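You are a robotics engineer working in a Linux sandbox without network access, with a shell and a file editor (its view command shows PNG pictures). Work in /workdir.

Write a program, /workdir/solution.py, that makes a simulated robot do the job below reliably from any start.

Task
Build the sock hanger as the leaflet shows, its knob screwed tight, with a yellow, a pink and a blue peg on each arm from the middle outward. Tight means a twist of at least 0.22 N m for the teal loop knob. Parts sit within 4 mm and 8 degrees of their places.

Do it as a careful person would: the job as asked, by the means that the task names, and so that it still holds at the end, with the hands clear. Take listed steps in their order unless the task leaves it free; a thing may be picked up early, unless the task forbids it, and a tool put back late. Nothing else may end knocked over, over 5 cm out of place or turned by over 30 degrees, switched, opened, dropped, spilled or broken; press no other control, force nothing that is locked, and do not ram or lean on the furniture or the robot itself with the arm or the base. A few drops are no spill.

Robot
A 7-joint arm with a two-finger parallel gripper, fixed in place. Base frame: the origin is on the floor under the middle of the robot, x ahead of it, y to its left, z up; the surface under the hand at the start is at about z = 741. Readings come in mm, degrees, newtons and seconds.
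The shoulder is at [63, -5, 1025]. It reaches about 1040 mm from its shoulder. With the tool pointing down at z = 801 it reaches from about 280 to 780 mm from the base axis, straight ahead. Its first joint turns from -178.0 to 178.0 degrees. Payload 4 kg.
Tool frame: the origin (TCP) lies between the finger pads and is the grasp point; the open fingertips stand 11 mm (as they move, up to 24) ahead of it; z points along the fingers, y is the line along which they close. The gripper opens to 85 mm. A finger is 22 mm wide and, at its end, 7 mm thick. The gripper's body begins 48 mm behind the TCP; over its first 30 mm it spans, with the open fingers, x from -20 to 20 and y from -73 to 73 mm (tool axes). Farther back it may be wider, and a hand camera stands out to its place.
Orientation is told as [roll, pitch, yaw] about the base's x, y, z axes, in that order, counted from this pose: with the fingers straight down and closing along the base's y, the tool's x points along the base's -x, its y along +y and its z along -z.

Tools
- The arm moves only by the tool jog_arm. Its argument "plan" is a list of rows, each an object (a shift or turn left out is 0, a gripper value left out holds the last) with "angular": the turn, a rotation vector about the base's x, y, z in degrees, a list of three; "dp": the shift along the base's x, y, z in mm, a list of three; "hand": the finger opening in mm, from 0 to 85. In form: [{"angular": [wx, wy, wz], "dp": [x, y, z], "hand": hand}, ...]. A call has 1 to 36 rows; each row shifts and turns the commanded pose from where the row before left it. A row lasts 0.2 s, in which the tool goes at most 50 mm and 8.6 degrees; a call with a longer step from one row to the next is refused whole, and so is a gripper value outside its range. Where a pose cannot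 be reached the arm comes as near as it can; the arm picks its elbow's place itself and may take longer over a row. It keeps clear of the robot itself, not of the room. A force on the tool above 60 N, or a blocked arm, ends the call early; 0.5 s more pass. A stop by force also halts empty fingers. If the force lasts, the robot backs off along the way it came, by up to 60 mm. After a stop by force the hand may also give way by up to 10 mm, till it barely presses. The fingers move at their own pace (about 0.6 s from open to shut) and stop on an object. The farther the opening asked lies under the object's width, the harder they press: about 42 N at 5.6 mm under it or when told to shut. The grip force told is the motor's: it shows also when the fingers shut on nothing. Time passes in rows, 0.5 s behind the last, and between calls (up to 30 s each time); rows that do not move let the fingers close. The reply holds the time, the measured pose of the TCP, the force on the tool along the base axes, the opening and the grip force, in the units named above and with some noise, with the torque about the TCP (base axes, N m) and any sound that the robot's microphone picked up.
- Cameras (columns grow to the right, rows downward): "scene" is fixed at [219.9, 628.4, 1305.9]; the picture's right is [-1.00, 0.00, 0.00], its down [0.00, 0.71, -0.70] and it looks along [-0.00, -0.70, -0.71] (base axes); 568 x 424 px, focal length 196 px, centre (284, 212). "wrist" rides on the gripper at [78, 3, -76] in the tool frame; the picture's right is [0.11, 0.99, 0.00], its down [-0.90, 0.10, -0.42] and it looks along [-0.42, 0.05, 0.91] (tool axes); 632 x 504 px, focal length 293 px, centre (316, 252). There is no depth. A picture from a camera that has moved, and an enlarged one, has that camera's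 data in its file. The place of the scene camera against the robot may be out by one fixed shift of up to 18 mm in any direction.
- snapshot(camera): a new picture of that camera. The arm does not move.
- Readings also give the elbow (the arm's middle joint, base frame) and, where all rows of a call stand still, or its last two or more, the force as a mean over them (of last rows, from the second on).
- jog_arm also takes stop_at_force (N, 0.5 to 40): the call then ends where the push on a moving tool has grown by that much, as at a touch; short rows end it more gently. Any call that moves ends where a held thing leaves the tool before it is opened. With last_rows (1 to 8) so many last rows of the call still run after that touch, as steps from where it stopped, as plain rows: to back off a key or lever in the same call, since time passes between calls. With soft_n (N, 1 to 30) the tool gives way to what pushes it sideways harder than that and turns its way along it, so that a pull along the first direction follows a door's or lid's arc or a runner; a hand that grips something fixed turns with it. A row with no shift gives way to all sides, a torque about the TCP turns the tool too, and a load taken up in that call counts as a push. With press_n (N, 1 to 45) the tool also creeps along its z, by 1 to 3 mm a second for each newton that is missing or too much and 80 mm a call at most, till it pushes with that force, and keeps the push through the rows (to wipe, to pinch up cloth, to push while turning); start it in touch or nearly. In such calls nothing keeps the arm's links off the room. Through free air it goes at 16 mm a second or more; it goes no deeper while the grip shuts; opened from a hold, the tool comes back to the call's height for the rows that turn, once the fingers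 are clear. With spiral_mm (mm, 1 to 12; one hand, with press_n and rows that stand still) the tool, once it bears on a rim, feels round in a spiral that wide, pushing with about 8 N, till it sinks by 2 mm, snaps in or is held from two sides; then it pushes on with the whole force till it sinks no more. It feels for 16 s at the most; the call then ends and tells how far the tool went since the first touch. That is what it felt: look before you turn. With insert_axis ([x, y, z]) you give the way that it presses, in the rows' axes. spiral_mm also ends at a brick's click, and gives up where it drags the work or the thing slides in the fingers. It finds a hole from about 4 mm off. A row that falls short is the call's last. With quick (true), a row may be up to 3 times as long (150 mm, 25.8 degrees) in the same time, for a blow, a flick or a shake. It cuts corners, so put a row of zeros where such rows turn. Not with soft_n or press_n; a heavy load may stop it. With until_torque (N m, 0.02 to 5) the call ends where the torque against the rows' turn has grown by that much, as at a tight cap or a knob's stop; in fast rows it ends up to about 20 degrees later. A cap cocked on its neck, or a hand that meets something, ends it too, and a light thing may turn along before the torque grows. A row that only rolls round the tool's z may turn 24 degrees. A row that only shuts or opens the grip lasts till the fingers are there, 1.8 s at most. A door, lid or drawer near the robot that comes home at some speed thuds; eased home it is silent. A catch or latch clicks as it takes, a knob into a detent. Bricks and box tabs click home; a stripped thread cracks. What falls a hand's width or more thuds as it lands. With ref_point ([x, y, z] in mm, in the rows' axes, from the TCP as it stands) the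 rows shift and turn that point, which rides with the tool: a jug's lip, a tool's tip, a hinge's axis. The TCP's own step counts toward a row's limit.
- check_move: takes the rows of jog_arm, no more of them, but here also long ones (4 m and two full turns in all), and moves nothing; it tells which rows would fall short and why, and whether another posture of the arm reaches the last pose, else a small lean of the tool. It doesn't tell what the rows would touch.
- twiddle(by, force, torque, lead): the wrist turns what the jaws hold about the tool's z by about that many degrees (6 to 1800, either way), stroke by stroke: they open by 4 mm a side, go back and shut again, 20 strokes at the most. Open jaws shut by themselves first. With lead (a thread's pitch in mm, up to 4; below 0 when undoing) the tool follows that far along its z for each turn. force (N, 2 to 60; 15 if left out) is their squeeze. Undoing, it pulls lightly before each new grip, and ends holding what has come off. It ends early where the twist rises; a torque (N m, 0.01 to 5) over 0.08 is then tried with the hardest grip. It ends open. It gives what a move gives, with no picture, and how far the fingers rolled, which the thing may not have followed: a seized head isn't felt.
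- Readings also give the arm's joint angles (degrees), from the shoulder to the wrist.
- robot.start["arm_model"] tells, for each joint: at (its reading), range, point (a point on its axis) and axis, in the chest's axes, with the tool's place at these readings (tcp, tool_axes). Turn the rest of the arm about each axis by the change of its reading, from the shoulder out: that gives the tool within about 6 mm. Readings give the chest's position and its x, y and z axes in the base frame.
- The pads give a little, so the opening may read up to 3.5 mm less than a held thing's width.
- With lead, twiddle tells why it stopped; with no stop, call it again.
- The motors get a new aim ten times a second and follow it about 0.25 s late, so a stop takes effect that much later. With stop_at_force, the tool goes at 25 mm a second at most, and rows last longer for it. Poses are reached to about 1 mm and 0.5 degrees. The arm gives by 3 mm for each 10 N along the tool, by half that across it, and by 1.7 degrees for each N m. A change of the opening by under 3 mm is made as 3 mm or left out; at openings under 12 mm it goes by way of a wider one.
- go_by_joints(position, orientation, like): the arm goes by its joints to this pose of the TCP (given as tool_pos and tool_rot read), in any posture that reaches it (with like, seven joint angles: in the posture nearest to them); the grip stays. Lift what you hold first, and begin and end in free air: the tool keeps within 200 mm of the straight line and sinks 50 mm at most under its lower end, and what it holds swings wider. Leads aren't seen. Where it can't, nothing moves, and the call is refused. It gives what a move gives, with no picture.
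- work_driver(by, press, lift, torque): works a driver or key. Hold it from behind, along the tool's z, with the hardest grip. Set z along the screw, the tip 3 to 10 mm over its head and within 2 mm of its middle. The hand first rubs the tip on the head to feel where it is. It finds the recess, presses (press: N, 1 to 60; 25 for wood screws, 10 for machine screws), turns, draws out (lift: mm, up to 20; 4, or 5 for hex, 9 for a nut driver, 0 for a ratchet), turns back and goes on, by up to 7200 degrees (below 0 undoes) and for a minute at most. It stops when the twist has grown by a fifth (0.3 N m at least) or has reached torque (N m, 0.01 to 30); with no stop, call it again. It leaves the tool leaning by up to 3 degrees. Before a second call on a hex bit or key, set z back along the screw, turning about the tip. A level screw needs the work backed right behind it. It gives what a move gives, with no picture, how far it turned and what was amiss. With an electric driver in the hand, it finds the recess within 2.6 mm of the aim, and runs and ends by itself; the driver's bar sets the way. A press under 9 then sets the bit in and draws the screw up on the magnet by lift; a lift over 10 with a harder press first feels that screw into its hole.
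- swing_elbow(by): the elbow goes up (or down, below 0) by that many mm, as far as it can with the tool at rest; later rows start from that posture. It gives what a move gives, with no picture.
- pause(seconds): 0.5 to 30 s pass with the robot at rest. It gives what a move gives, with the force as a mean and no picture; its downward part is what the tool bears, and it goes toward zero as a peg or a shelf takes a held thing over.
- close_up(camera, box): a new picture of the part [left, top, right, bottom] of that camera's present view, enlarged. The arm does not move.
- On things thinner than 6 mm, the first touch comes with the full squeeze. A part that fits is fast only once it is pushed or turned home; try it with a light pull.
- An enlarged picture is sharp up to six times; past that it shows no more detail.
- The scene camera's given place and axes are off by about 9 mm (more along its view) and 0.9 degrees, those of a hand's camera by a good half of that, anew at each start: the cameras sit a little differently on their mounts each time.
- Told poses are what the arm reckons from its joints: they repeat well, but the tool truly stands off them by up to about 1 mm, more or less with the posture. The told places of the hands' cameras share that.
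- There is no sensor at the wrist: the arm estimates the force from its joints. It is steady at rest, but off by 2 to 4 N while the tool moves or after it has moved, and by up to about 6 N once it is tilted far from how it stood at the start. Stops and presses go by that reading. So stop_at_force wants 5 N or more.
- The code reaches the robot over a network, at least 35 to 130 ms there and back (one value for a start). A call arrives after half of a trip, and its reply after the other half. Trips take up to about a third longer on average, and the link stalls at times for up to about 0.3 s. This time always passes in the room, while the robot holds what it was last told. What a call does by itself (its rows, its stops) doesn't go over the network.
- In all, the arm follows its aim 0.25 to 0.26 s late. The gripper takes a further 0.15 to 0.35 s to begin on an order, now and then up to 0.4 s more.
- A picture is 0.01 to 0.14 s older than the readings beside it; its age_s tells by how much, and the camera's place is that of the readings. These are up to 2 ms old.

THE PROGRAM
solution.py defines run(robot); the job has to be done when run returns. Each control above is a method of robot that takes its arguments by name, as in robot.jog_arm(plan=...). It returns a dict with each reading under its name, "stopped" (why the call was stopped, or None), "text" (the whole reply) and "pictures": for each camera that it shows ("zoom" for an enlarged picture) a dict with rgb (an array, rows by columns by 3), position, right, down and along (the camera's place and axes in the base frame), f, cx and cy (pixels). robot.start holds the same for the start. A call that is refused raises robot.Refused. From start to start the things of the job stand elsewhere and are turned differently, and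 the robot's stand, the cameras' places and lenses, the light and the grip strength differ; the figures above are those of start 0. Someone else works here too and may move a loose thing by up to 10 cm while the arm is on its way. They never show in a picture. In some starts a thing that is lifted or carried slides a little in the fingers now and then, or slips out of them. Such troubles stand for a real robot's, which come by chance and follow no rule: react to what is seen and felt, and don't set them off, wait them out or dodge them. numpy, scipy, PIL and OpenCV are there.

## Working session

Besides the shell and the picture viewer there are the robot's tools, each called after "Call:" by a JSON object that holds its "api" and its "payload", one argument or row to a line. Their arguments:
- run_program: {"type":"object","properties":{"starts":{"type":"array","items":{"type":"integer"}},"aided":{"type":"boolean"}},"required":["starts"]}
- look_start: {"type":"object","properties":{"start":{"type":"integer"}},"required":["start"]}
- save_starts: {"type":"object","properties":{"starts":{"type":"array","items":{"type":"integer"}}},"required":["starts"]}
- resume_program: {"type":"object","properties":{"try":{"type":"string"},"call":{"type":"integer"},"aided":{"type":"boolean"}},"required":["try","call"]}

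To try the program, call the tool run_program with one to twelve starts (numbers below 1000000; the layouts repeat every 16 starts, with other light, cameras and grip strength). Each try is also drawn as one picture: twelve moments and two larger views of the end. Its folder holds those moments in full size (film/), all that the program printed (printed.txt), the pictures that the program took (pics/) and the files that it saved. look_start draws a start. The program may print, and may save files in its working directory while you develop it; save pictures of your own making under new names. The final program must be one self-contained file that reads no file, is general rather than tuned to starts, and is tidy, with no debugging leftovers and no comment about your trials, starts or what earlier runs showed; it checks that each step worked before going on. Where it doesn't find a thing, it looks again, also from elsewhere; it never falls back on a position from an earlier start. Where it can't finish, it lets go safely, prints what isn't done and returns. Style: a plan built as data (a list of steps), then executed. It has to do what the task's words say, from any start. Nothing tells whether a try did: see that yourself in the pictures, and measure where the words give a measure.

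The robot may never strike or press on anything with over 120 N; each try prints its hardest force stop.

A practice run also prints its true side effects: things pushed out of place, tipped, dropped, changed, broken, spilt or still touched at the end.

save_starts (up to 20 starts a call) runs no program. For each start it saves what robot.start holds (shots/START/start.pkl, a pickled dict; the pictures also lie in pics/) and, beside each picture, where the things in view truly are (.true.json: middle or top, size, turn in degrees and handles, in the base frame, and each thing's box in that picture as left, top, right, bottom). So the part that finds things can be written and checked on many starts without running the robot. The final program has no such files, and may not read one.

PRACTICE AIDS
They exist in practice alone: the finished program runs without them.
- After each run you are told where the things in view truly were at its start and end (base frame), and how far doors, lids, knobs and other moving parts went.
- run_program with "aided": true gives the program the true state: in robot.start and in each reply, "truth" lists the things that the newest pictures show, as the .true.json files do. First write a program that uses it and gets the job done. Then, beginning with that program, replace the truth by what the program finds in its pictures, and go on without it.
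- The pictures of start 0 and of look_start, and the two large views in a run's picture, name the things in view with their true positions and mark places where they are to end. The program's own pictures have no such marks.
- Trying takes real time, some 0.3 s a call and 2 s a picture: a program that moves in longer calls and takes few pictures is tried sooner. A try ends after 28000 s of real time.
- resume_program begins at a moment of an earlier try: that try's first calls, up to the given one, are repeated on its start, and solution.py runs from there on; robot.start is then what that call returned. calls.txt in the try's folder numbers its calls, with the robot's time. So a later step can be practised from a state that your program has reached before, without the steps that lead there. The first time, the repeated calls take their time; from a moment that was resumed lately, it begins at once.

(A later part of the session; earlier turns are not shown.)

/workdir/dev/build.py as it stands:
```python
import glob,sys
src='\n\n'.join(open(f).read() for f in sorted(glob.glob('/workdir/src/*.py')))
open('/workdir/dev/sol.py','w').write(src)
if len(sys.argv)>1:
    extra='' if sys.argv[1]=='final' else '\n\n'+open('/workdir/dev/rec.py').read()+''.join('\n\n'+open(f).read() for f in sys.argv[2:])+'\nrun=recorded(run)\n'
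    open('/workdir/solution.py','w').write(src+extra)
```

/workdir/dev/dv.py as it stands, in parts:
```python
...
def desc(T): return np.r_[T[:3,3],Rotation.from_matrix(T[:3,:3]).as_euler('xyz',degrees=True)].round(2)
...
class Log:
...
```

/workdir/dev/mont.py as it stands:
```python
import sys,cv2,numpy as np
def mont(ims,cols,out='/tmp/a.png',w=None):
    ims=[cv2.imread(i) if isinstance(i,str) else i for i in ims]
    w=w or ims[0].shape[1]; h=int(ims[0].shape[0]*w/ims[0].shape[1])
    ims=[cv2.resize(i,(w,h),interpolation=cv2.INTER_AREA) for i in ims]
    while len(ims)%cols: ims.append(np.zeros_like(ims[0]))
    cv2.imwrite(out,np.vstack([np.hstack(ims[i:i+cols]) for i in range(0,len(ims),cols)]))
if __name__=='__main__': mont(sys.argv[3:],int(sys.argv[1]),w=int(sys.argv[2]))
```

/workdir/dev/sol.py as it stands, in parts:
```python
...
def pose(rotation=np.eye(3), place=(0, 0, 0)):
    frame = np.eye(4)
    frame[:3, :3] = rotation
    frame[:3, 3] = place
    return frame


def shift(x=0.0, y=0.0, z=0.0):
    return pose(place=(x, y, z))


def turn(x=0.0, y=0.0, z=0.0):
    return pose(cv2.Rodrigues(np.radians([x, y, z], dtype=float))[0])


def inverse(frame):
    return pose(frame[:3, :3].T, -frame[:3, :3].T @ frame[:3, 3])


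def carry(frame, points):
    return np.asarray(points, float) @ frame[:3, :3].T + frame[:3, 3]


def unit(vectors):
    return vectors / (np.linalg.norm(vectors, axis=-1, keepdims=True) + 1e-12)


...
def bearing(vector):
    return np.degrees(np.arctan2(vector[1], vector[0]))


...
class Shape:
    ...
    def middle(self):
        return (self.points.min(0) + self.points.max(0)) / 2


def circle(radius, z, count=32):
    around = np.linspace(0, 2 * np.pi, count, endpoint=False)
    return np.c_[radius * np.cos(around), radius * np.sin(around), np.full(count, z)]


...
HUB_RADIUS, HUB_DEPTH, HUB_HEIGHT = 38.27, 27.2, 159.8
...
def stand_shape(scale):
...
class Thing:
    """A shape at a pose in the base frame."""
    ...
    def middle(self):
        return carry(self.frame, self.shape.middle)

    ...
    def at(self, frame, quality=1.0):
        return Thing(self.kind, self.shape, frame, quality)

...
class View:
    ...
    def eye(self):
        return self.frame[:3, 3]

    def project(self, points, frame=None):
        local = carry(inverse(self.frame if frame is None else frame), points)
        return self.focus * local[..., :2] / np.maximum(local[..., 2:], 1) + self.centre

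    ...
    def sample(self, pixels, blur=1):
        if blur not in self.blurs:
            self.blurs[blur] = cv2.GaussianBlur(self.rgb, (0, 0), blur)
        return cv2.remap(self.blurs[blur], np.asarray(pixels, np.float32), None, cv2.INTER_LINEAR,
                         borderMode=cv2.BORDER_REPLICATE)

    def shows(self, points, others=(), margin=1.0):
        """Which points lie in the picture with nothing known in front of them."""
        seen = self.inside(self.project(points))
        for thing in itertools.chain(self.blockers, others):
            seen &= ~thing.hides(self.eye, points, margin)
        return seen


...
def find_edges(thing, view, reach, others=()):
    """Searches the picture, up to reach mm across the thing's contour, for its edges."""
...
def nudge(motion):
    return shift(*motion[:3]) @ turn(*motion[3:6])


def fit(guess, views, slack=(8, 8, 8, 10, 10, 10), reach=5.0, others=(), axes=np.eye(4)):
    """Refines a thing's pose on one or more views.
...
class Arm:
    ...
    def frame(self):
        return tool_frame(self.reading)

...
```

View /tmp/a.png

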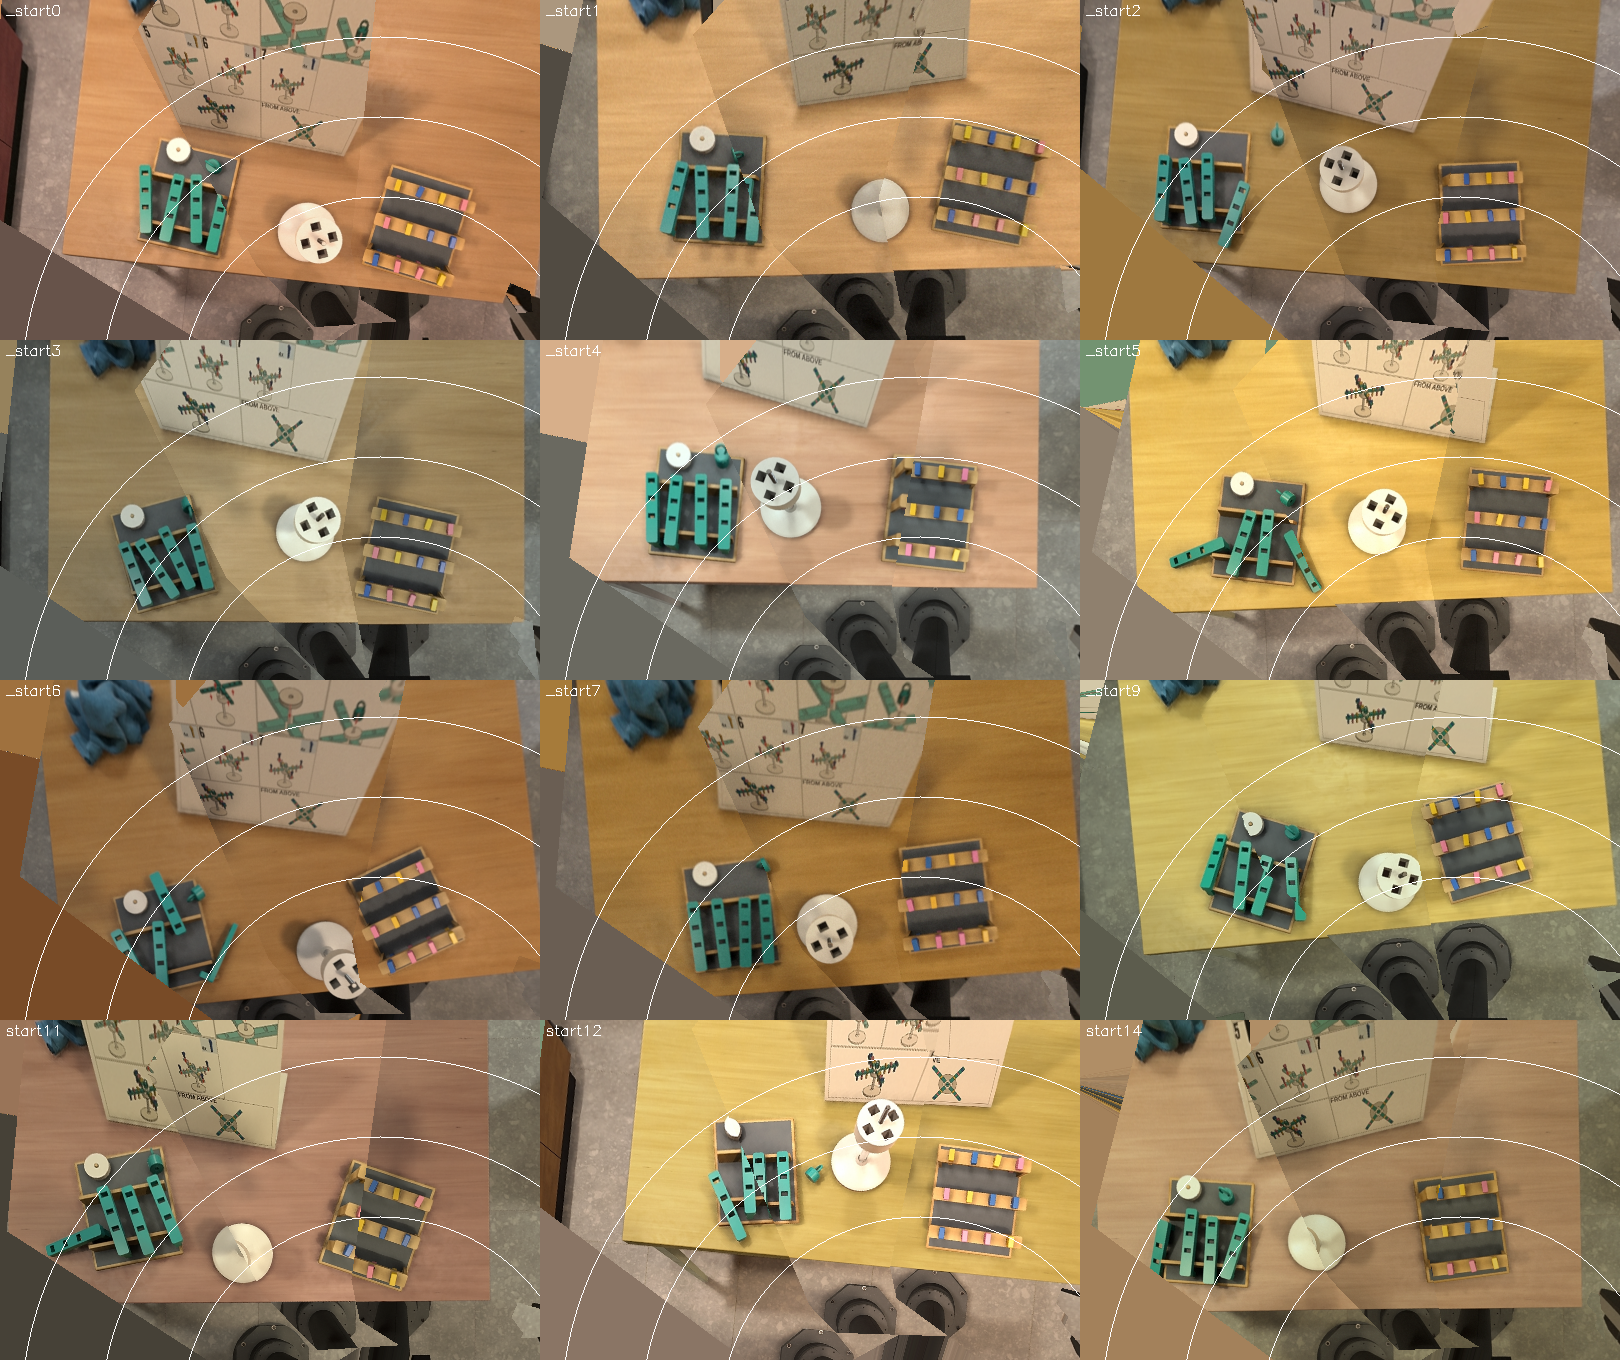

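```bash
cd /workdir && cat > src/25_search.py <<'E'
class Chart:
    """A square of a picture redrawn as if seen from above, true at the level of its middle."""

    def __init__(self, view, middle, half, grain, others=()):
        self.view, self.middle, self.grain = view, np.asarray(middle, float), grain
        ticks = np.arange(-half, half + grain, grain)
        self.points = self.middle + np.stack(np.broadcast_arrays(ticks[None], ticks[:, None], 0.0), -1)
        self.rgb = view.sample(view.project(self.points), 0.8)
        self.seen = view.shows(self.points.reshape(-1, 3), others).reshape(self.rgb.shape[:2])

    def stencil(self, shape, frame):
        """Weights that reward the shape's silhouette and punish its holes and surround."""
        ray = self.middle - self.view.eye

        def flatten(points):
            points = carry(frame, points)
            return (points - ray * (points[:, 2:] - self.middle[2]) / ray[2])[:, :2] / self.grain

        band = int(np.ceil(5 / self.grain))
        half = int(np.abs(flatten(shape.points)).max()) + band + 2
        body, holes = np.zeros((2, 2 * half + 1, 2 * half + 1), np.uint8)
        layers = [(body, solid.points) for solid in shape.solids]
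        layers += [(holes, rim.corners) for rim in shape.rims if rim.hole and rim.facing * unit(ray) @ frame[:3, 2] < -0.6]
        for layer, points in layers:
            cv2.fillConvexPoly(layer, cv2.convexHull(np.int32(16 * (flatten(points) + half))), 1, shift=4)
        surround = cv2.dilate(body, np.ones((3, 3), np.uint8), iterations=band) & ~body
        body &= ~holes
        share = min(0.5, 3 * holes.sum() / body.sum())
        return np.float32(body / body.sum() - share * holes / max(holes.sum(), 1) - (1 - share) * surround / surround.sum())

    def spot(self, shape, rests, like, count):
        """The frames, each a shifted one of rests, at which the shape best covers the map like."""
        like = np.float32(np.where(self.seen, like, 0.25))
        scores = np.array([cv2.filter2D(like, -1, self.stencil(shape, rest), borderType=cv2.BORDER_CONSTANT)
                           for rest in rests])
        best = scores.max(0)
        peaks = np.argwhere(best >= cv2.dilate(best, np.ones((9, 9), np.uint8)))
        peaks = sorted(map(tuple, peaks), key=lambda cell: -best[cell])[:count]
        return [(best[cell], shift(*self.points[cell][:2]) @ rests[scores[:, cell[0], cell[1]].argmax()]) for cell in peaks]


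def calibrate(sightings):
    """Solves for the camera's true seat, the kit's scale and the hub's pose.

    Sightings are pairs of a view and the hub's edges in it, taken with a model of scale 1.
    """
    def model(x):
        return nudge(x[:6]), shift(*x[6:9]) @ turn(z=x[9]), x[10]

    def misses(x):
        fix, hub, scale = model(x)
        sways = x[11:].reshape(-1, 3)
        terms = [x[:3] / 6, x[3:6] / 0.7, sways.ravel() / 0.3]
        for (view, _, edges), sway in zip(sightings, sways):
            sized = inverse(view.told @ fix) @ shift(*sway) @ hub @ np.diag([scale, scale, scale, 1])
            terms.append(edges.weights * edges.misses(sized) / 0.25)
        return np.concatenate(terms)

    first = sightings[0][1]
    x = np.r_[np.zeros(6), first[:3, 3], bearing(first[:3, 0]), 1, np.zeros(3 * len(sightings))]
    x = least_squares(misses, x).x
    return *model(x), np.abs(x[11:]).max()
E
cat > dev/t3.py <<'E'
from dv import *
import time
ds=sorted(glob.glob('runs/00[89]_*'),key=lambda d:int(d.split('start')[1]))
out={}
def hsv(c): return cv2.cvtColor(np.float32(c).reshape(1,1,3),cv2.COLOR_RGB2HSV)[0,0]*[1,100,1]
for d in ds:
    L=Log(d); T=L.L[0][2]['truth']; st=T[0]; sh=stand_shape(1); t0=time.time()
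    rests=[shift(z=900)@turn(z=a) for a in range(0,90,10)]; c=[]
    for i in L.pics[1:4]:
        v=L.view(i); ch=Chart(v,[*v.eye[:2],900],330,2.5)
        for s,F in ch.spot(sh,rests,ch.rgb.min(2)/255,2): c.append((s,fit(Thing('stand',sh,F),[v],(8,8,15,1,1,10))))
    best=max(c,key=lambda t:t[1].quality+t[0])[1]
    good=[np.linalg.norm(t.frame[:2,3]-st['centre'][:2])<25 for s,t in c]
    print(d,'good',[(round(float(s),2),round(float(t.quality),2)) for (s,t),g in zip(c,good) if g],'bad',np.max([(s,t.quality) for (s,t),g in zip(c,good) if not g],0))
    S=[]
    for i in L.pics[7:13]:
        v=L.view(i); ch=Chart(v,best.frame[:3,3],70,1); F=ch.spot(sh,[pose(best.frame[:3,:3],(0,0,best.frame[2,3]))],ch.rgb.min(2)/255,1)[0][1]
        t=fit(best.at(F),[v],(10,10,15,1.5,1.5,8),3); e=find_edges(t,v,.6); e.weights*=abs(e.misses(inverse(v.frame)@t.frame))<.25; S.append((v,t.frame,e)); v.q=t.quality
    fix,hub,scale,sw=calibrate(S)
    print('   q',np.array([v.q for v,_,_ in S]),'fix',desc(fix),'hub err',hub[:2,3]-st['centre'][:2],round(hub[2,3]-HUB_HEIGHT*scale-st['foot_top_z'][0],2),'scale %.4f %.4f'%(scale,(st['size'][2]+st['size'][0]+T[1]['size'][0])/(195+144+154)),'sway %.2f'%sw)
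    out[d]=(fix,hub,scale)
    vs=[L.view(i,fix) for i in L.pics[7:13]]
    w=np.median(np.vstack([v.sample(v.project(carry(hub,circle(35,0)))[None])[0] for v in vs]),0); bal=w.mean()/w
    vr=L.view(L.pics[14],fix,bal); vt=L.view(L.pics[6],fix,bal); vo=L.view(L.pics[2],fix,bal)
    col=lambda v,P:np.median(v.sample(v.project(np.array(P,float).reshape(-1,3))[None])[0],0)
    top=lambda n:[[*t['centre'][:2],t['foot_top_z'][1]] for t in T if n in t['name']]
    pg=np.array(top('peg')); m=(pg[2]+pg[6])/2*[1,1,0]+[0,0,st['foot_top_z'][0]+10]
    print('   white',w.round(),*[(n,hsv(c).astype(int).tolist()) for n,c in [(n[0],col(vr,top(n))) for n in ('yellow','pink','blue')]+[('rail',col(vr,(pg[2]+pg[7])/2-[0,0,14])),('mat',col(vr,m)),('teal',col(vt,np.array(top('arm'))-[40,0,0])),('table',col(vo,carry(hub,circle(95,-160))))]])
pickle.dump(out,open('dev/cal.pkl','wb'))
E
python3 dev/t3.py
```

```text
runs/008_start0 good [(0.29, 0.85), (0.11, 0.95), (0.11, 0.22)] bad [0.17 0.41]
   q [0.93 0.89 0.9  0.96 0.93 0.96] fix [  3.19 -10.96  50.84   0.33   0.15   0.19] hub err [0.04 0.89] 39.39 scale 0.7533 1.0000 sway 0.40
   white [197. 139.  94.] ('y', [31, 6, 112]) ('p', [35, 10, 109]) ('b', [64, 12, 147]) ('rail', [49, 21, 105]) ('mat', [217, 41, 104]) ('teal', [193, 52, 166]) ('table', [38, 9, 136])
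runs/008_start1 good [(0.19, 0.92)] bad [0.12 0.3 ]
   q [0.91 0.96 0.92 0.92 0.93 0.93] fix [ -1.98 -12.68  55.09  -0.66   0.18  -0.08] hub err [-0.36 -0.21] 35.42 scale 0.8120 1.0345 sway 0.60
   white [199. 158. 105.] ('y', [256, 9, 121]) ('p', [39, 17, 119]) ('b', [60, 8, 146]) ('rail', [44, 15, 110]) ('mat', [222, 37, 102]) ('teal', [204, 69, 188]) ('table', [22, 7, 151])
runs/008_start2 good [(0.21, 0.92), (0.28, 0.94)] bad [0.12 0.36]
   q [0.93 0.9  0.95 0.95 0.93 0.94] fix [ -1.93 -15.81  42.64   0.03   0.46  -0.29] hub err [ 0.89 -0.63] 31.4 scale 0.7710 0.9696 sway 0.29
   white [166. 129.  74.] ('y', [263, 8, 115]) ('p', [16, 6, 139]) ('b', [359, 3, 138]) ('rail', [22, 9, 117]) ('mat', [228, 47, 132]) ('teal', [186, 31, 120]) ('table', [51, 4, 112])
runs/008_start3 good [(0.29, 0.94), (0.25, 0.95)] bad [0.14 0.35]
   q [0.97 0.96 0.96 0.98 0.9  0.99] fix [  3.79 -17.51  42.58  -0.62   0.3    0.18] hub err [0.82 0.11] 33.66 scale 0.7735 0.9878 sway 0.36
   white [163. 142. 103.] ('y', [292, 3, 99]) ('p', [29, 9, 117]) ('b', [59, 1, 138]) ('rail', [30, 10, 98]) ('mat', [221, 37, 107]) ('teal', [188, 43, 84]) ('table', [35, 3, 148])
runs/008_start4 good [(0.29, 0.98), (0.27, 0.95), (0.18, 0.33)] bad [0.14 0.37]
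   q [0.95 0.97 0.87 0.96 0.98 0.96] fix [  2.7  -21.83  56.83  -0.21   0.06  -0.07] hub err [-0.76 -0.13] 43.31 scale 0.7388 1.0101 sway 0.40
   white [225. 185. 145.] ('y', [66, 4, 158]) ('p', [24, 5, 166]) ('b', [78, 11, 187]) ('rail', [51, 18, 100]) ('mat', [211, 36, 129]) ('teal', [188, 53, 197]) ('table', [262, 1, 167])
runs/008_start5 good [(0.32, 0.96), (0.33, 0.97)] bad [0.14 0.31]
   q [0.9  0.89 0.92 0.87 0.96 0.93] fix [  2.1  -12.5   46.5   -0.22   0.08  -0.1 ] hub err [ 0.52 -0.22] 40.34 scale 0.7411 0.9899 sway 0.40
   white [233. 189.  92.] ('y', [257, 15, 132]) ('p', [32, 11, 127]) ('b', [259, 15, 160]) ('rail', [297, 11, 105]) ('mat', [231, 50, 133]) ('teal', [207, 58, 209]) ('table', [36, 2, 173])
runs/008_start6 good [(0.25, 0.94), (0.11, 0.27), (0.26, 0.96), (0.12, 0.41)] bad [0.1  0.15]
   q [0.91 0.89 0.92 0.96 0.89 0.92] fix [  1.17 -13.9   50.18   0.25   0.29   0.32] hub err [-0.04  0.13] 37.52 scale 0.7549 0.9878 sway 0.41
   white [150. 106.  63.] ('y', [233, 9, 96]) ('p', [262, 12, 119]) ('b', [209, 16, 136]) ('rail', [210, 13, 130]) ('mat', [222, 52, 104]) ('teal', [178, 40, 93]) ('table', [36, 8, 101])
runs/008_start7 good [(0.25, 0.93), (0.19, 0.95)] bad [0.13 0.38]
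   q [0.9  0.92 0.91 0.91 0.93 0.95] fix [ -0.4  -20.35  61.77   0.07  -0.08  -0.12] hub err [-0.03 -0.66] 44.88 scale 0.7207 0.9959 sway 0.34
   white [174. 125.  61.] ('y', [244, 13, 124]) ('p', [38, 12, 104]) ('b', [227, 19, 167]) ('rail', [238, 13, 120]) ('mat', [226, 58, 140]) ('teal', [203, 75, 168]) ('table', [21, 2, 97])
runs/009_start9 good [(0.27, 0.9), (0.29, 0.97), (0.12, 0.36)] bad [0.16 0.36]
   q [0.97 0.94 0.93 0.99 0.93 0.98] fix [ 1.06 -7.65 49.34 -0.    0.55 -0.59] hub err [-0.01 -0.38] 39.11 scale 0.7612 1.0020 sway 0.53
   white [199. 178.  98.] ('y', [287, 7, 128]) ('p', [336, 7, 138]) ('b', [270, 11, 156]) ('rail', [289, 9, 137]) ('mat', [229, 49, 129]) ('teal', [183, 32, 143]) ('table', [47, 8, 151])
runs/009_start11 good [(0.28, 0.94)] bad [0.12 0.29]
   q [0.92 0.92 0.98 0.92 0.88 0.96] fix [ -1.94 -19.54  53.88  -0.2    0.08  -0.3 ] hub err [0.12 0.39] 44.09 scale 0.7567 1.0365 sway 0.47
   white [163. 122.  96.] ('y', [76, 3, 106]) ('p', [48, 7, 113]) ('b', [84, 19, 170]) ('rail', [61, 25, 72]) ('mat', [198, 29, 97]) ('teal', [185, 53, 133]) ('table', [355, 1, 127])
runs/009_start12 good [(0.39, 0.93)] bad [0.15 0.27]
   q [0.93 0.92 0.85 0.95 0.93 0.97] fix [ -1.89 -11.83  48.3    0.11   0.46  -0.17] hub err [-1.18 -0.39] 31.33 scale 0.7895 0.9817 sway 0.45
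   white [222. 186. 105.] ('y', [339, 4, 163]) ('p', [258, 29, 200]) ('b', [304, 10, 183]) ('rail', [300, 9, 184]) ('mat', [232, 43, 169]) ('teal', [211, 69, 278]) ('table', [68, 5, 166])
runs/009_start14 good [(0.28, 0.95)] bad [0.13 0.4 ]
   q [0.87 0.91 0.91 0.9  0.91 0.93] fix [-2.35 -8.02 41.82  0.61 -0.25  0.06] hub err [-0.68 -0.9 ] 29.41 scale 0.7952 0.9797 sway 0.56
   white [172. 140. 103.] ('y', [58, 20, 103]) ('p', [50, 25, 113]) ('b', [51, 33, 119]) ('rail', [51, 35, 121]) ('mat', [204, 24, 83]) ('teal', [186, 57, 141]) ('table', [174, 0, 124])
```

```bash
cd /workdir && python3 - <<'E'
s=open('src/25_search.py').read()
s=s.replace("terms.append(edges.weights * edges.misses(sized) / 0.25)","terms.append(edges.weights * edges.misses(sized) * view.focus / np.linalg.norm(sized[:3, 3]))")
s=s.replace("Sightings are pairs of a view and the hub's edges in it,","Each sighting is a view, the hub's frame in it and its edges,")
open('src/25_search.py','w').write(s)
s=open('dev/t3.py').read()
s=s.replace("for i in L.pics[7:13]:\n        v=L.view(i); ch","for i in L.pics[7:13]+L.pics[1:4]:\n        v=L.view(i); ch").replace("e=find_edges(t,v,.6); e.weights*=abs(e.misses(inverse(v.frame)@t.frame))<.25; S.append((v,t.frame,e)); v.q=t.quality","e=find_edges(t,v,.6); e.weights*=abs(e.misses(inverse(v.frame)@t.frame))<1.2*np.linalg.norm(v.eye-t.middle)/v.focus; v.q=t.quality\n        if v.q>.75: S.append((v,t.frame,e))")
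s=s.replace("    print(d,'good'","    if 0: print(d,'good'").replace("print('   q',np.array([v.q for v,_,_ in S]),","print(d[-7:],len(S),")
open('dev/t3.py','w').write(s)
E
python3 dev/t3.py
```

```text
_start0 7 fix [5.72 3.47 1.05 0.33 0.15 0.18] hub err [0.22 1.21] 0.2 scale 0.9959 1.0000 sway 0.54
   white [249. 232. 203.] ('y', [46, 80, 202]) ('p', [346, 41, 203]) ('b', [227, 42, 176]) ('rail', [32, 49, 167]) ('mat', [283, 4, 78]) ('teal', [173, 60, 158]) ('table', [26, 45, 174])
_start1 7 fix [-6.14  0.64 12.75 -0.66  0.17 -0.07] hub err [-0.54 -0.33] -0.01 scale 1.0389 1.0345 sway 0.50
   white [220. 207. 182.] ('y', [50, 73, 181]) ('p', [352, 34, 191]) ('b', [227, 41, 177]) ('rail', [36, 43, 148]) ('mat', [222, 4, 83]) ('teal', [185, 57, 147]) ('table', [31, 40, 179])
_start2 8 fix [ 0.63 -0.87  0.86 -0.04  0.31 -0.11] hub err [ 1.22 -0.74] -1.18 scale 0.9731 0.9696 sway 0.38
   white [229. 213. 188.] ('y', [46, 84, 210]) ('p', [342, 42, 212]) ('b', [224, 52, 188]) ('rail', [37, 47, 176]) ('mat', [262, 5, 88]) ('teal', [185, 52, 152]) ('table', [39, 47, 139])
_start3 8 fix [ 2.27 -7.38 -3.   -0.62  0.26  0.21] hub err [0.94 0.11] -0.38 scale 0.9863 0.9878 sway 0.30
   white [208. 213. 195.] ('y', [47, 71, 194]) ('p', [341, 35, 197]) ('b', [230, 32, 190]) ('rail', [35, 37, 139]) ('mat', [230, 7, 87]) ('teal', [132, 15, 67]) ('table', [32, 34, 173])
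_start4 8 fix [-0.48 -7.82  3.17 -0.21  0.04 -0.04] hub err [-0.81 -0.18] 0.29 scale 1.0067 1.0101 sway 0.40
   white [247. 254. 246.] ('y', [46, 74, 256]) ('p', [339, 37, 256]) ('b', [218, 42, 225]) ('rail', [35, 41, 210]) ('mat', [189, 2, 103]) ('teal', [171, 58, 184]) ('table', [25, 35, 202])
_start5 8 fix [-0.51 -0.08 -7.25 -0.24  0.06 -0.08] hub err [ 0.82 -0.11] 0.26 scale 0.9894 0.9899 sway 0.50
   white [254. 254. 220.] ('y', [43, 72, 226]) ('p', [346, 39, 226]) ('b', [229, 34, 186]) ('rail', [30, 49, 177]) ('mat', [358, 6, 87]) ('teal', [123, 20, 151]) ('table', [37, 55, 226])
_start6 8 fix [0.17 1.33 2.16 0.2  0.15 0.46] hub err [0.06 0.32] -0.69 scale 0.9907 0.9878 sway 0.43
   white [204. 186. 166.] ('y', [46, 73, 184]) ('p', [335, 36, 191]) ('b', [220, 51, 166]) ('rail', [36, 39, 152]) ('mat', [208, 6, 71]) ('teal', [140, 28, 95]) ('table', [32, 51, 135])
_start7 8 fix [-3.96 -2.94  7.66  0.04 -0.1  -0.08] hub err [ 0.2  -0.66] -0.29 scale 0.9985 0.9959 sway 0.56
   white [229. 212. 179.] ('y', [41, 72, 209]) ('p', [324, 39, 206]) ('b', [220, 51, 184]) ('rail', [36, 43, 171]) ('mat', [233, 7, 83]) ('teal', [182, 60, 148]) ('table', [35, 56, 136])
_start9 8 fix [-2.74  2.78 -1.47 -0.01  0.47 -0.46] hub err [ 0.18 -0.44] -0.48 scale 1.0052 1.0020 sway 0.71
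   white [239. 246. 212.] ('y', [46, 83, 215]) ('p', [338, 41, 219]) ('b', [222, 57, 196]) ('rail', [33, 41, 189]) ('mat', [227, 9, 90]) ('teal', [175, 67, 168]) ('table', [43, 48, 183])
start11 7 fix [-3.12 -4.96 -1.43 -0.21  0.03 -0.26] hub err [0.28 0.43] -0.37 scale 1.0346 1.0365 sway 0.32
   white [221. 207. 173.] ('y', [48, 73, 201]) ('p', [340, 35, 201]) ('b', [226, 33, 193]) ('rail', [37, 36, 137]) ('mat', [214, 6, 84]) ('teal', [177, 35, 108]) ('table', [11, 26, 157])
start12 7 fix [ 1.07  0.57 10.88  0.11  0.49 -0.2 ] hub err [-1.1  -0.46] -0.11 scale 0.9814 0.9817 sway 0.49
   white [255. 255. 243.] ('y', [50, 62, 250]) ('p', [339, 31, 250]) ('b', [224, 34, 219]) ('rail', [31, 49, 238]) ('mat', [20, 11, 122]) ('teal', [171, 41, 190]) ('table', [41, 52, 208])
start14 7 fix [-3.3   1.22  3.88  0.58 -0.28  0.09] hub err [-0.79 -1.1 ] 0.01 scale 0.9762 0.9797 sway 0.66
   white [212. 212. 174.] ('y', [45, 70, 189]) ('p', [339, 37, 185]) ('b', [220, 51, 156]) ('rail', [35, 50, 165]) ('mat', [0, 3, 72]) ('teal', [176, 55, 129]) ('table', [19, 27, 148])
```

```bash
cd /workdir && ls && ls src dev runs && cat src/00_head.py src/10_shapes.py
```

```text
dev
pics
runs
shots
solution.py
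src
start0
dev:
base.py
build.py
cal.pkl
cal0.py
dv.py
mont.py
rec.py
sol.py
t1.py
t2.py
t3.py
x_survey.py

runs:
002_start1
003_start9
005_start6
006_start0
007_start0
008_start0
008_start1
008_start2
008_start3
008_start4
008_start5
008_start6
008_start7
009_start11
009_start12
009_start14
009_start9

src:
00_head.py
10_shapes.py
20_vision.py
25_search.py
40_arm.py
"""Builds the standing sock hanger: four arms, the cover, the knob, then twelve pegs.

Every thing is a union of convex solids. Its pose comes from fitting that model's edges to
pictures of the wrist camera, which is first calibrated on the hub. The same models serve to
choose grips that are in reach and clear of the surroundings. Lengths are mm, angles degrees.
"""
import copy
import functools
import itertools
from dataclasses import dataclass, field

import cv2
import numpy as np
from scipy.optimize import least_squares
from scipy.spatial import ConvexHull
from scipy.spatial.transform import Rotation

UP = np.array([0.0, 0.0, 1.0])


class Trouble(Exception):
    """A step did not work out."""


# ---------------------------------------------------------------- poses

def pose(rotation=np.eye(3), place=(0, 0, 0)):
    frame = np.eye(4)
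    frame[:3, :3] = rotation
    frame[:3, 3] = place
    return frame


def shift(x=0.0, y=0.0, z=0.0):
    return pose(place=(x, y, z))


def turn(x=0.0, y=0.0, z=0.0):
    return pose(cv2.Rodrigues(np.radians([x, y, z], dtype=float))[0])


def inverse(frame):
    return pose(frame[:3, :3].T, -frame[:3, :3].T @ frame[:3, 3])


def carry(frame, points):
    return np.asarray(points, float) @ frame[:3, :3].T + frame[:3, 3]


def unit(vectors):
    return vectors / (np.linalg.norm(vectors, axis=-1, keepdims=True) + 1e-12)


def turn_between(start, end):
    """The rotation vector, in base axes, that takes one frame's axes to the other's."""
    return Rotation.from_matrix(end[:3, :3] @ start[:3, :3].T).as_rotvec(degrees=True)


def gap(start, end):
    """Distance and angle between two frames."""
    return np.linalg.norm(end[:3, 3] - start[:3, 3]), np.linalg.norm(turn_between(start, end))


def angle(a, b):
    return np.degrees(np.arccos(np.clip(unit(a) @ unit(b), -1, 1)))


def swing(a, b):
    """The shortest rotation that takes direction a to direction b."""
    return turn(*(unit(np.cross(a, b)) * angle(a, b)))


def bearing(vector):
    return np.degrees(np.arctan2(vector[1], vector[0]))


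def wrap(degrees):
    return (degrees + 180) % 360 - 180
# ---------------------------------------------------------------- shapes

class Solid:
    """The convex hull of some points."""

    def __init__(self, points):
        hull = ConvexHull(points)
        self.points = hull.points[hull.vertices]
        self.planes = hull.equations[np.unique(hull.equations.round(3), axis=0, return_index=True)[1]]
        self.middle = (self.points.min(0) + self.points.max(0)) / 2
        self.radius = np.linalg.norm(self.points - self.middle, axis=1).max()

    def distance(self, points):
        """A lower bound of each point's distance; negative inside."""
        return (points @ self.planes[:, :3].T + self.planes[:, 3]).max(1)

    def crossed(self, eye, points, margin, beyond=1.0):
        """Which sight lines from the eye to the points pass through the solid grown by margin."""
        rays = points - eye
        aside = np.linalg.norm(np.cross(unit(rays), self.middle - eye), axis=1)
        near = aside < self.radius + 2 * abs(margin)
        if near.any():
            room = margin - self.planes[:, :3] @ eye - self.planes[:, 3]
            speed = rays[near] @ self.planes[:, :3].T + 1e-12
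            enter = np.where(speed < 0, room / speed, 0).max(1)
            leave = np.where(speed > 0, room / speed, beyond).min(1)
            near[near] = np.maximum(enter, 0) < np.minimum(leave, beyond)
        return near


@dataclass
class Rim:
    """A sharp border, given anticlockwise about z, of a face that looks along +z or -z."""
    corners: np.ndarray
    facing: int = 1
    hole: bool = True


@dataclass
class Shape:
    """Solids whose outline is fitted, rims of its faces, and solids that only take up room."""
    colour: str
    solids: list
    rims: list = field(default_factory=list)
    extras: list = field(default_factory=list)

    @property
    def bulk(self):
        return self.solids + self.extras

    @property
    def points(self):
        return np.vstack([solid.points for solid in self.solids])

    @property
    def middle(self):
        return (self.points.min(0) + self.points.max(0)) / 2


def circle(radius, z, count=32):
    around = np.linspace(0, 2 * np.pi, count, endpoint=False)
    return np.c_[radius * np.cos(around), radius * np.sin(around), np.full(count, z)]


def rectangle(length, width, z, x=0.0, rounding=0.0):
    corners = []
    for quarter, (sx, sy) in enumerate(((1, 1), (-1, 1), (-1, -1), (1, -1))):
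        for a in np.radians(90 * quarter + np.linspace(0, 90, 4 if rounding else 1)):
            corners.append((x + sx * (length / 2 - rounding) + rounding * np.cos(a),
                            sy * (width / 2 - rounding) + rounding * np.sin(a), z))
    return np.array(corners)


def box(xs, ys, zs):
    return Solid(np.array(list(itertools.product(xs, ys, zs)), float))


HUB_RADIUS, HUB_DEPTH, HUB_HEIGHT = 38.27, 27.2, 159.8
FOOT_RADIUS, FOOT_HEIGHT = 72.0, 10.0
STUD_RADIUS, STUD_HEIGHT = 3.0, 34.3
SOCKET_OFFSET, SOCKET_LENGTH, SOCKET_WIDTH = 23.1, 14.37, 16.31
BAR_START, BAR_END, BAR_WIDTH, BAR_HEIGHT, BAR_ROUNDING = -9.1, 144.9, 25.1, 11.4, 4.8
TENON_LENGTH, TENON_WIDTH, TENON_DEPTH, TENON_CHAMFER = 13.5, 15.4, 23.1, 1.9
SLOT_FIRST, SLOT_PITCH, SLOT_LENGTH, SLOT_WIDTH = 49.25, 38.65, 10.9, 15.7
COVER_RADIUS, COVER_HEIGHT, COVER_HOLE = 27.5, 8.5, 5.55
KNOB_RADIUS, KNOB_HEIGHT, KNOB_CHAMFER = 16.4, 21.0, 1.8
LOOP_RADIUS, LOOP_WIRE, LOOP_HEIGHT = 11.4, 2.85, 30.8
HEAD_THICKNESS, HEAD_WIDTH, HEAD_HEIGHT, HEAD_ROUNDING = 11.5, 24.0, 13.5, 1.5
SHANK_THICKNESS, SHANK_WIDTH, SHANK_LENGTH = 8.8, 14.0, 50.0
WAIST_WIDTH, WAIST_DEPTH, JAW_WIDTH, JAW_DEPTH, TIP_WIDTH = 10.2, 29.3, 11.4, 43.0, 6.0


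def hull_of(scale, *rings):
    return Solid(scale * np.vstack(rings))


def stand_shape(scale):
    socket = scale * rectangle(SOCKET_LENGTH, SOCKET_WIDTH, 0, SOCKET_OFFSET)
    return Shape(
        "white",
        [hull_of(scale, circle(HUB_RADIUS, 0, 48), circle(HUB_RADIUS, -HUB_DEPTH, 48))],
        [Rim(carry(turn(z=90 * side), socket)) for side in range(4)],
        [hull_of(scale, circle(STUD_RADIUS + 1, 0.5, 8), circle(STUD_RADIUS + 1, STUD_HEIGHT, 8)),
         hull_of(scale, circle(13, -HUB_DEPTH - 1, 8), circle(13, -HUB_HEIGHT, 8)),
         hull_of(scale, circle(FOOT_RADIUS, FOOT_HEIGHT - HUB_HEIGHT), circle(FOOT_RADIUS, -HUB_HEIGHT))])


def arm_shape(scale):
    length, middle = BAR_END - BAR_START, (BAR_END + BAR_START) / 2
    bar = [rectangle(length, BAR_WIDTH, z, middle, BAR_ROUNDING) for z in (0, BAR_HEIGHT)]
    tenon = [rectangle(TENON_LENGTH - 2 * cut, TENON_WIDTH - 2 * cut, z)
             for cut, z in ((0, 1), (0, TENON_CHAMFER - TENON_DEPTH), (TENON_CHAMFER, -TENON_DEPTH))]
    slots = [Rim(scale * rectangle(SLOT_LENGTH, SLOT_WIDTH, z, SLOT_FIRST + SLOT_PITCH * slot), facing)
             for slot in range(3) for z, facing in ((BAR_HEIGHT, 1), (0, -1))]
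    return Shape("teal", [hull_of(scale, *bar), hull_of(scale, *tenon)],
                 slots + [Rim(scale * bar[1], hole=False)])


def cover_shape(scale):
    disc = [circle(COVER_RADIUS, z, 48) for z in (0, COVER_HEIGHT)]
    return Shape("white", [hull_of(scale, *disc)],
                 [Rim(scale * circle(COVER_HOLE, COVER_HEIGHT, 16)), Rim(scale * disc[1], hole=False)])


def knob_shape(scale):
    body = hull_of(scale, circle(KNOB_RADIUS, 0), circle(KNOB_RADIUS, KNOB_HEIGHT - KNOB_CHAMFER),
                   circle(KNOB_RADIUS - KNOB_CHAMFER, KNOB_HEIGHT))
    wire = circle(LOOP_WIRE, 0, 10) + (LOOP_RADIUS, 0, 0)
    cuts = [carry(shift(z=LOOP_HEIGHT) @ turn(y=a), wire) for a in range(0, 361, 20)]
    return Shape("teal", [body] + [hull_of(scale, *pair) for pair in zip(cuts, cuts[1:])])


def peg_shape(scale, colour):
    head = []
    for a in np.radians((0, 30, 60, 85)):
        inset, rise = HEAD_ROUNDING * (1 - np.cos(a)), HEAD_ROUNDING * (1 - np.sin(a))
        head += [rectangle(HEAD_THICKNESS - 2 * inset, HEAD_WIDTH - 2 * inset, z, 0, HEAD_ROUNDING - inset)
                 for z in (rise, HEAD_HEIGHT - rise)]
    neck, waist, jaw, tip = (rectangle(SHANK_THICKNESS, width, -depth) for width, depth in (
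        (SHANK_WIDTH, -1), (WAIST_WIDTH, WAIST_DEPTH), (JAW_WIDTH, JAW_DEPTH), (TIP_WIDTH, SHANK_LENGTH)))
    return Shape(colour, [hull_of(scale, *head), hull_of(scale, neck, waist - UP / 2),
                          hull_of(scale, waist + UP / 2, jaw, tip)])


@dataclass(eq=False)
class Thing:
    """A shape at a pose in the base frame."""
    kind: str
    shape: Shape
    frame: np.ndarray
    quality: float = 1.0

    @property
    def middle(self):
        return carry(self.frame, self.shape.middle)

    @property
    def points(self):
        return carry(self.frame, self.shape.points)

    def at(self, frame, quality=1.0):
        return Thing(self.kind, self.shape, frame, quality)

    def distance(self, points):
        local = carry(inverse(self.frame), points)
        return np.min([solid.distance(local) for solid in self.shape.bulk], axis=0)

    def hides(self, eye, points, margin):
        back = inverse(self.frame)
        eye, points = carry(back, eye), carry(back, points)
        return np.any([solid.crossed(eye, points, margin) for solid in self.shape.bulk], axis=0)


def fingertip(opening):
    """How far the fingertips stand ahead of the TCP; they swing on a parallel linkage."""
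    return np.sqrt(57.2 ** 2 - (min(opening, 85) / 2 - 5.5) ** 2) - 33.2


@functools.cache
def finger_shape(opening):
    half, tip = opening / 2, fingertip(opening)
    solids = []
    for side in (-1, 1):
        link = [(x, side * y, z) for x in (-19, 19)
                for y, z in ((half + 2, tip - 46), (half + 28, tip - 46), (half / 4 + 64, -72), (5, -70))]
        solids += [box((-11, 11), (side * half, side * (half + 7)), (tip - 38, tip)),
                   box((-8, 8), (side * (half + 6), side * (half + 14)), (tip - 50, tip - 7)),
                   Solid(np.array(link))]
    return Shape("black", solids)
```

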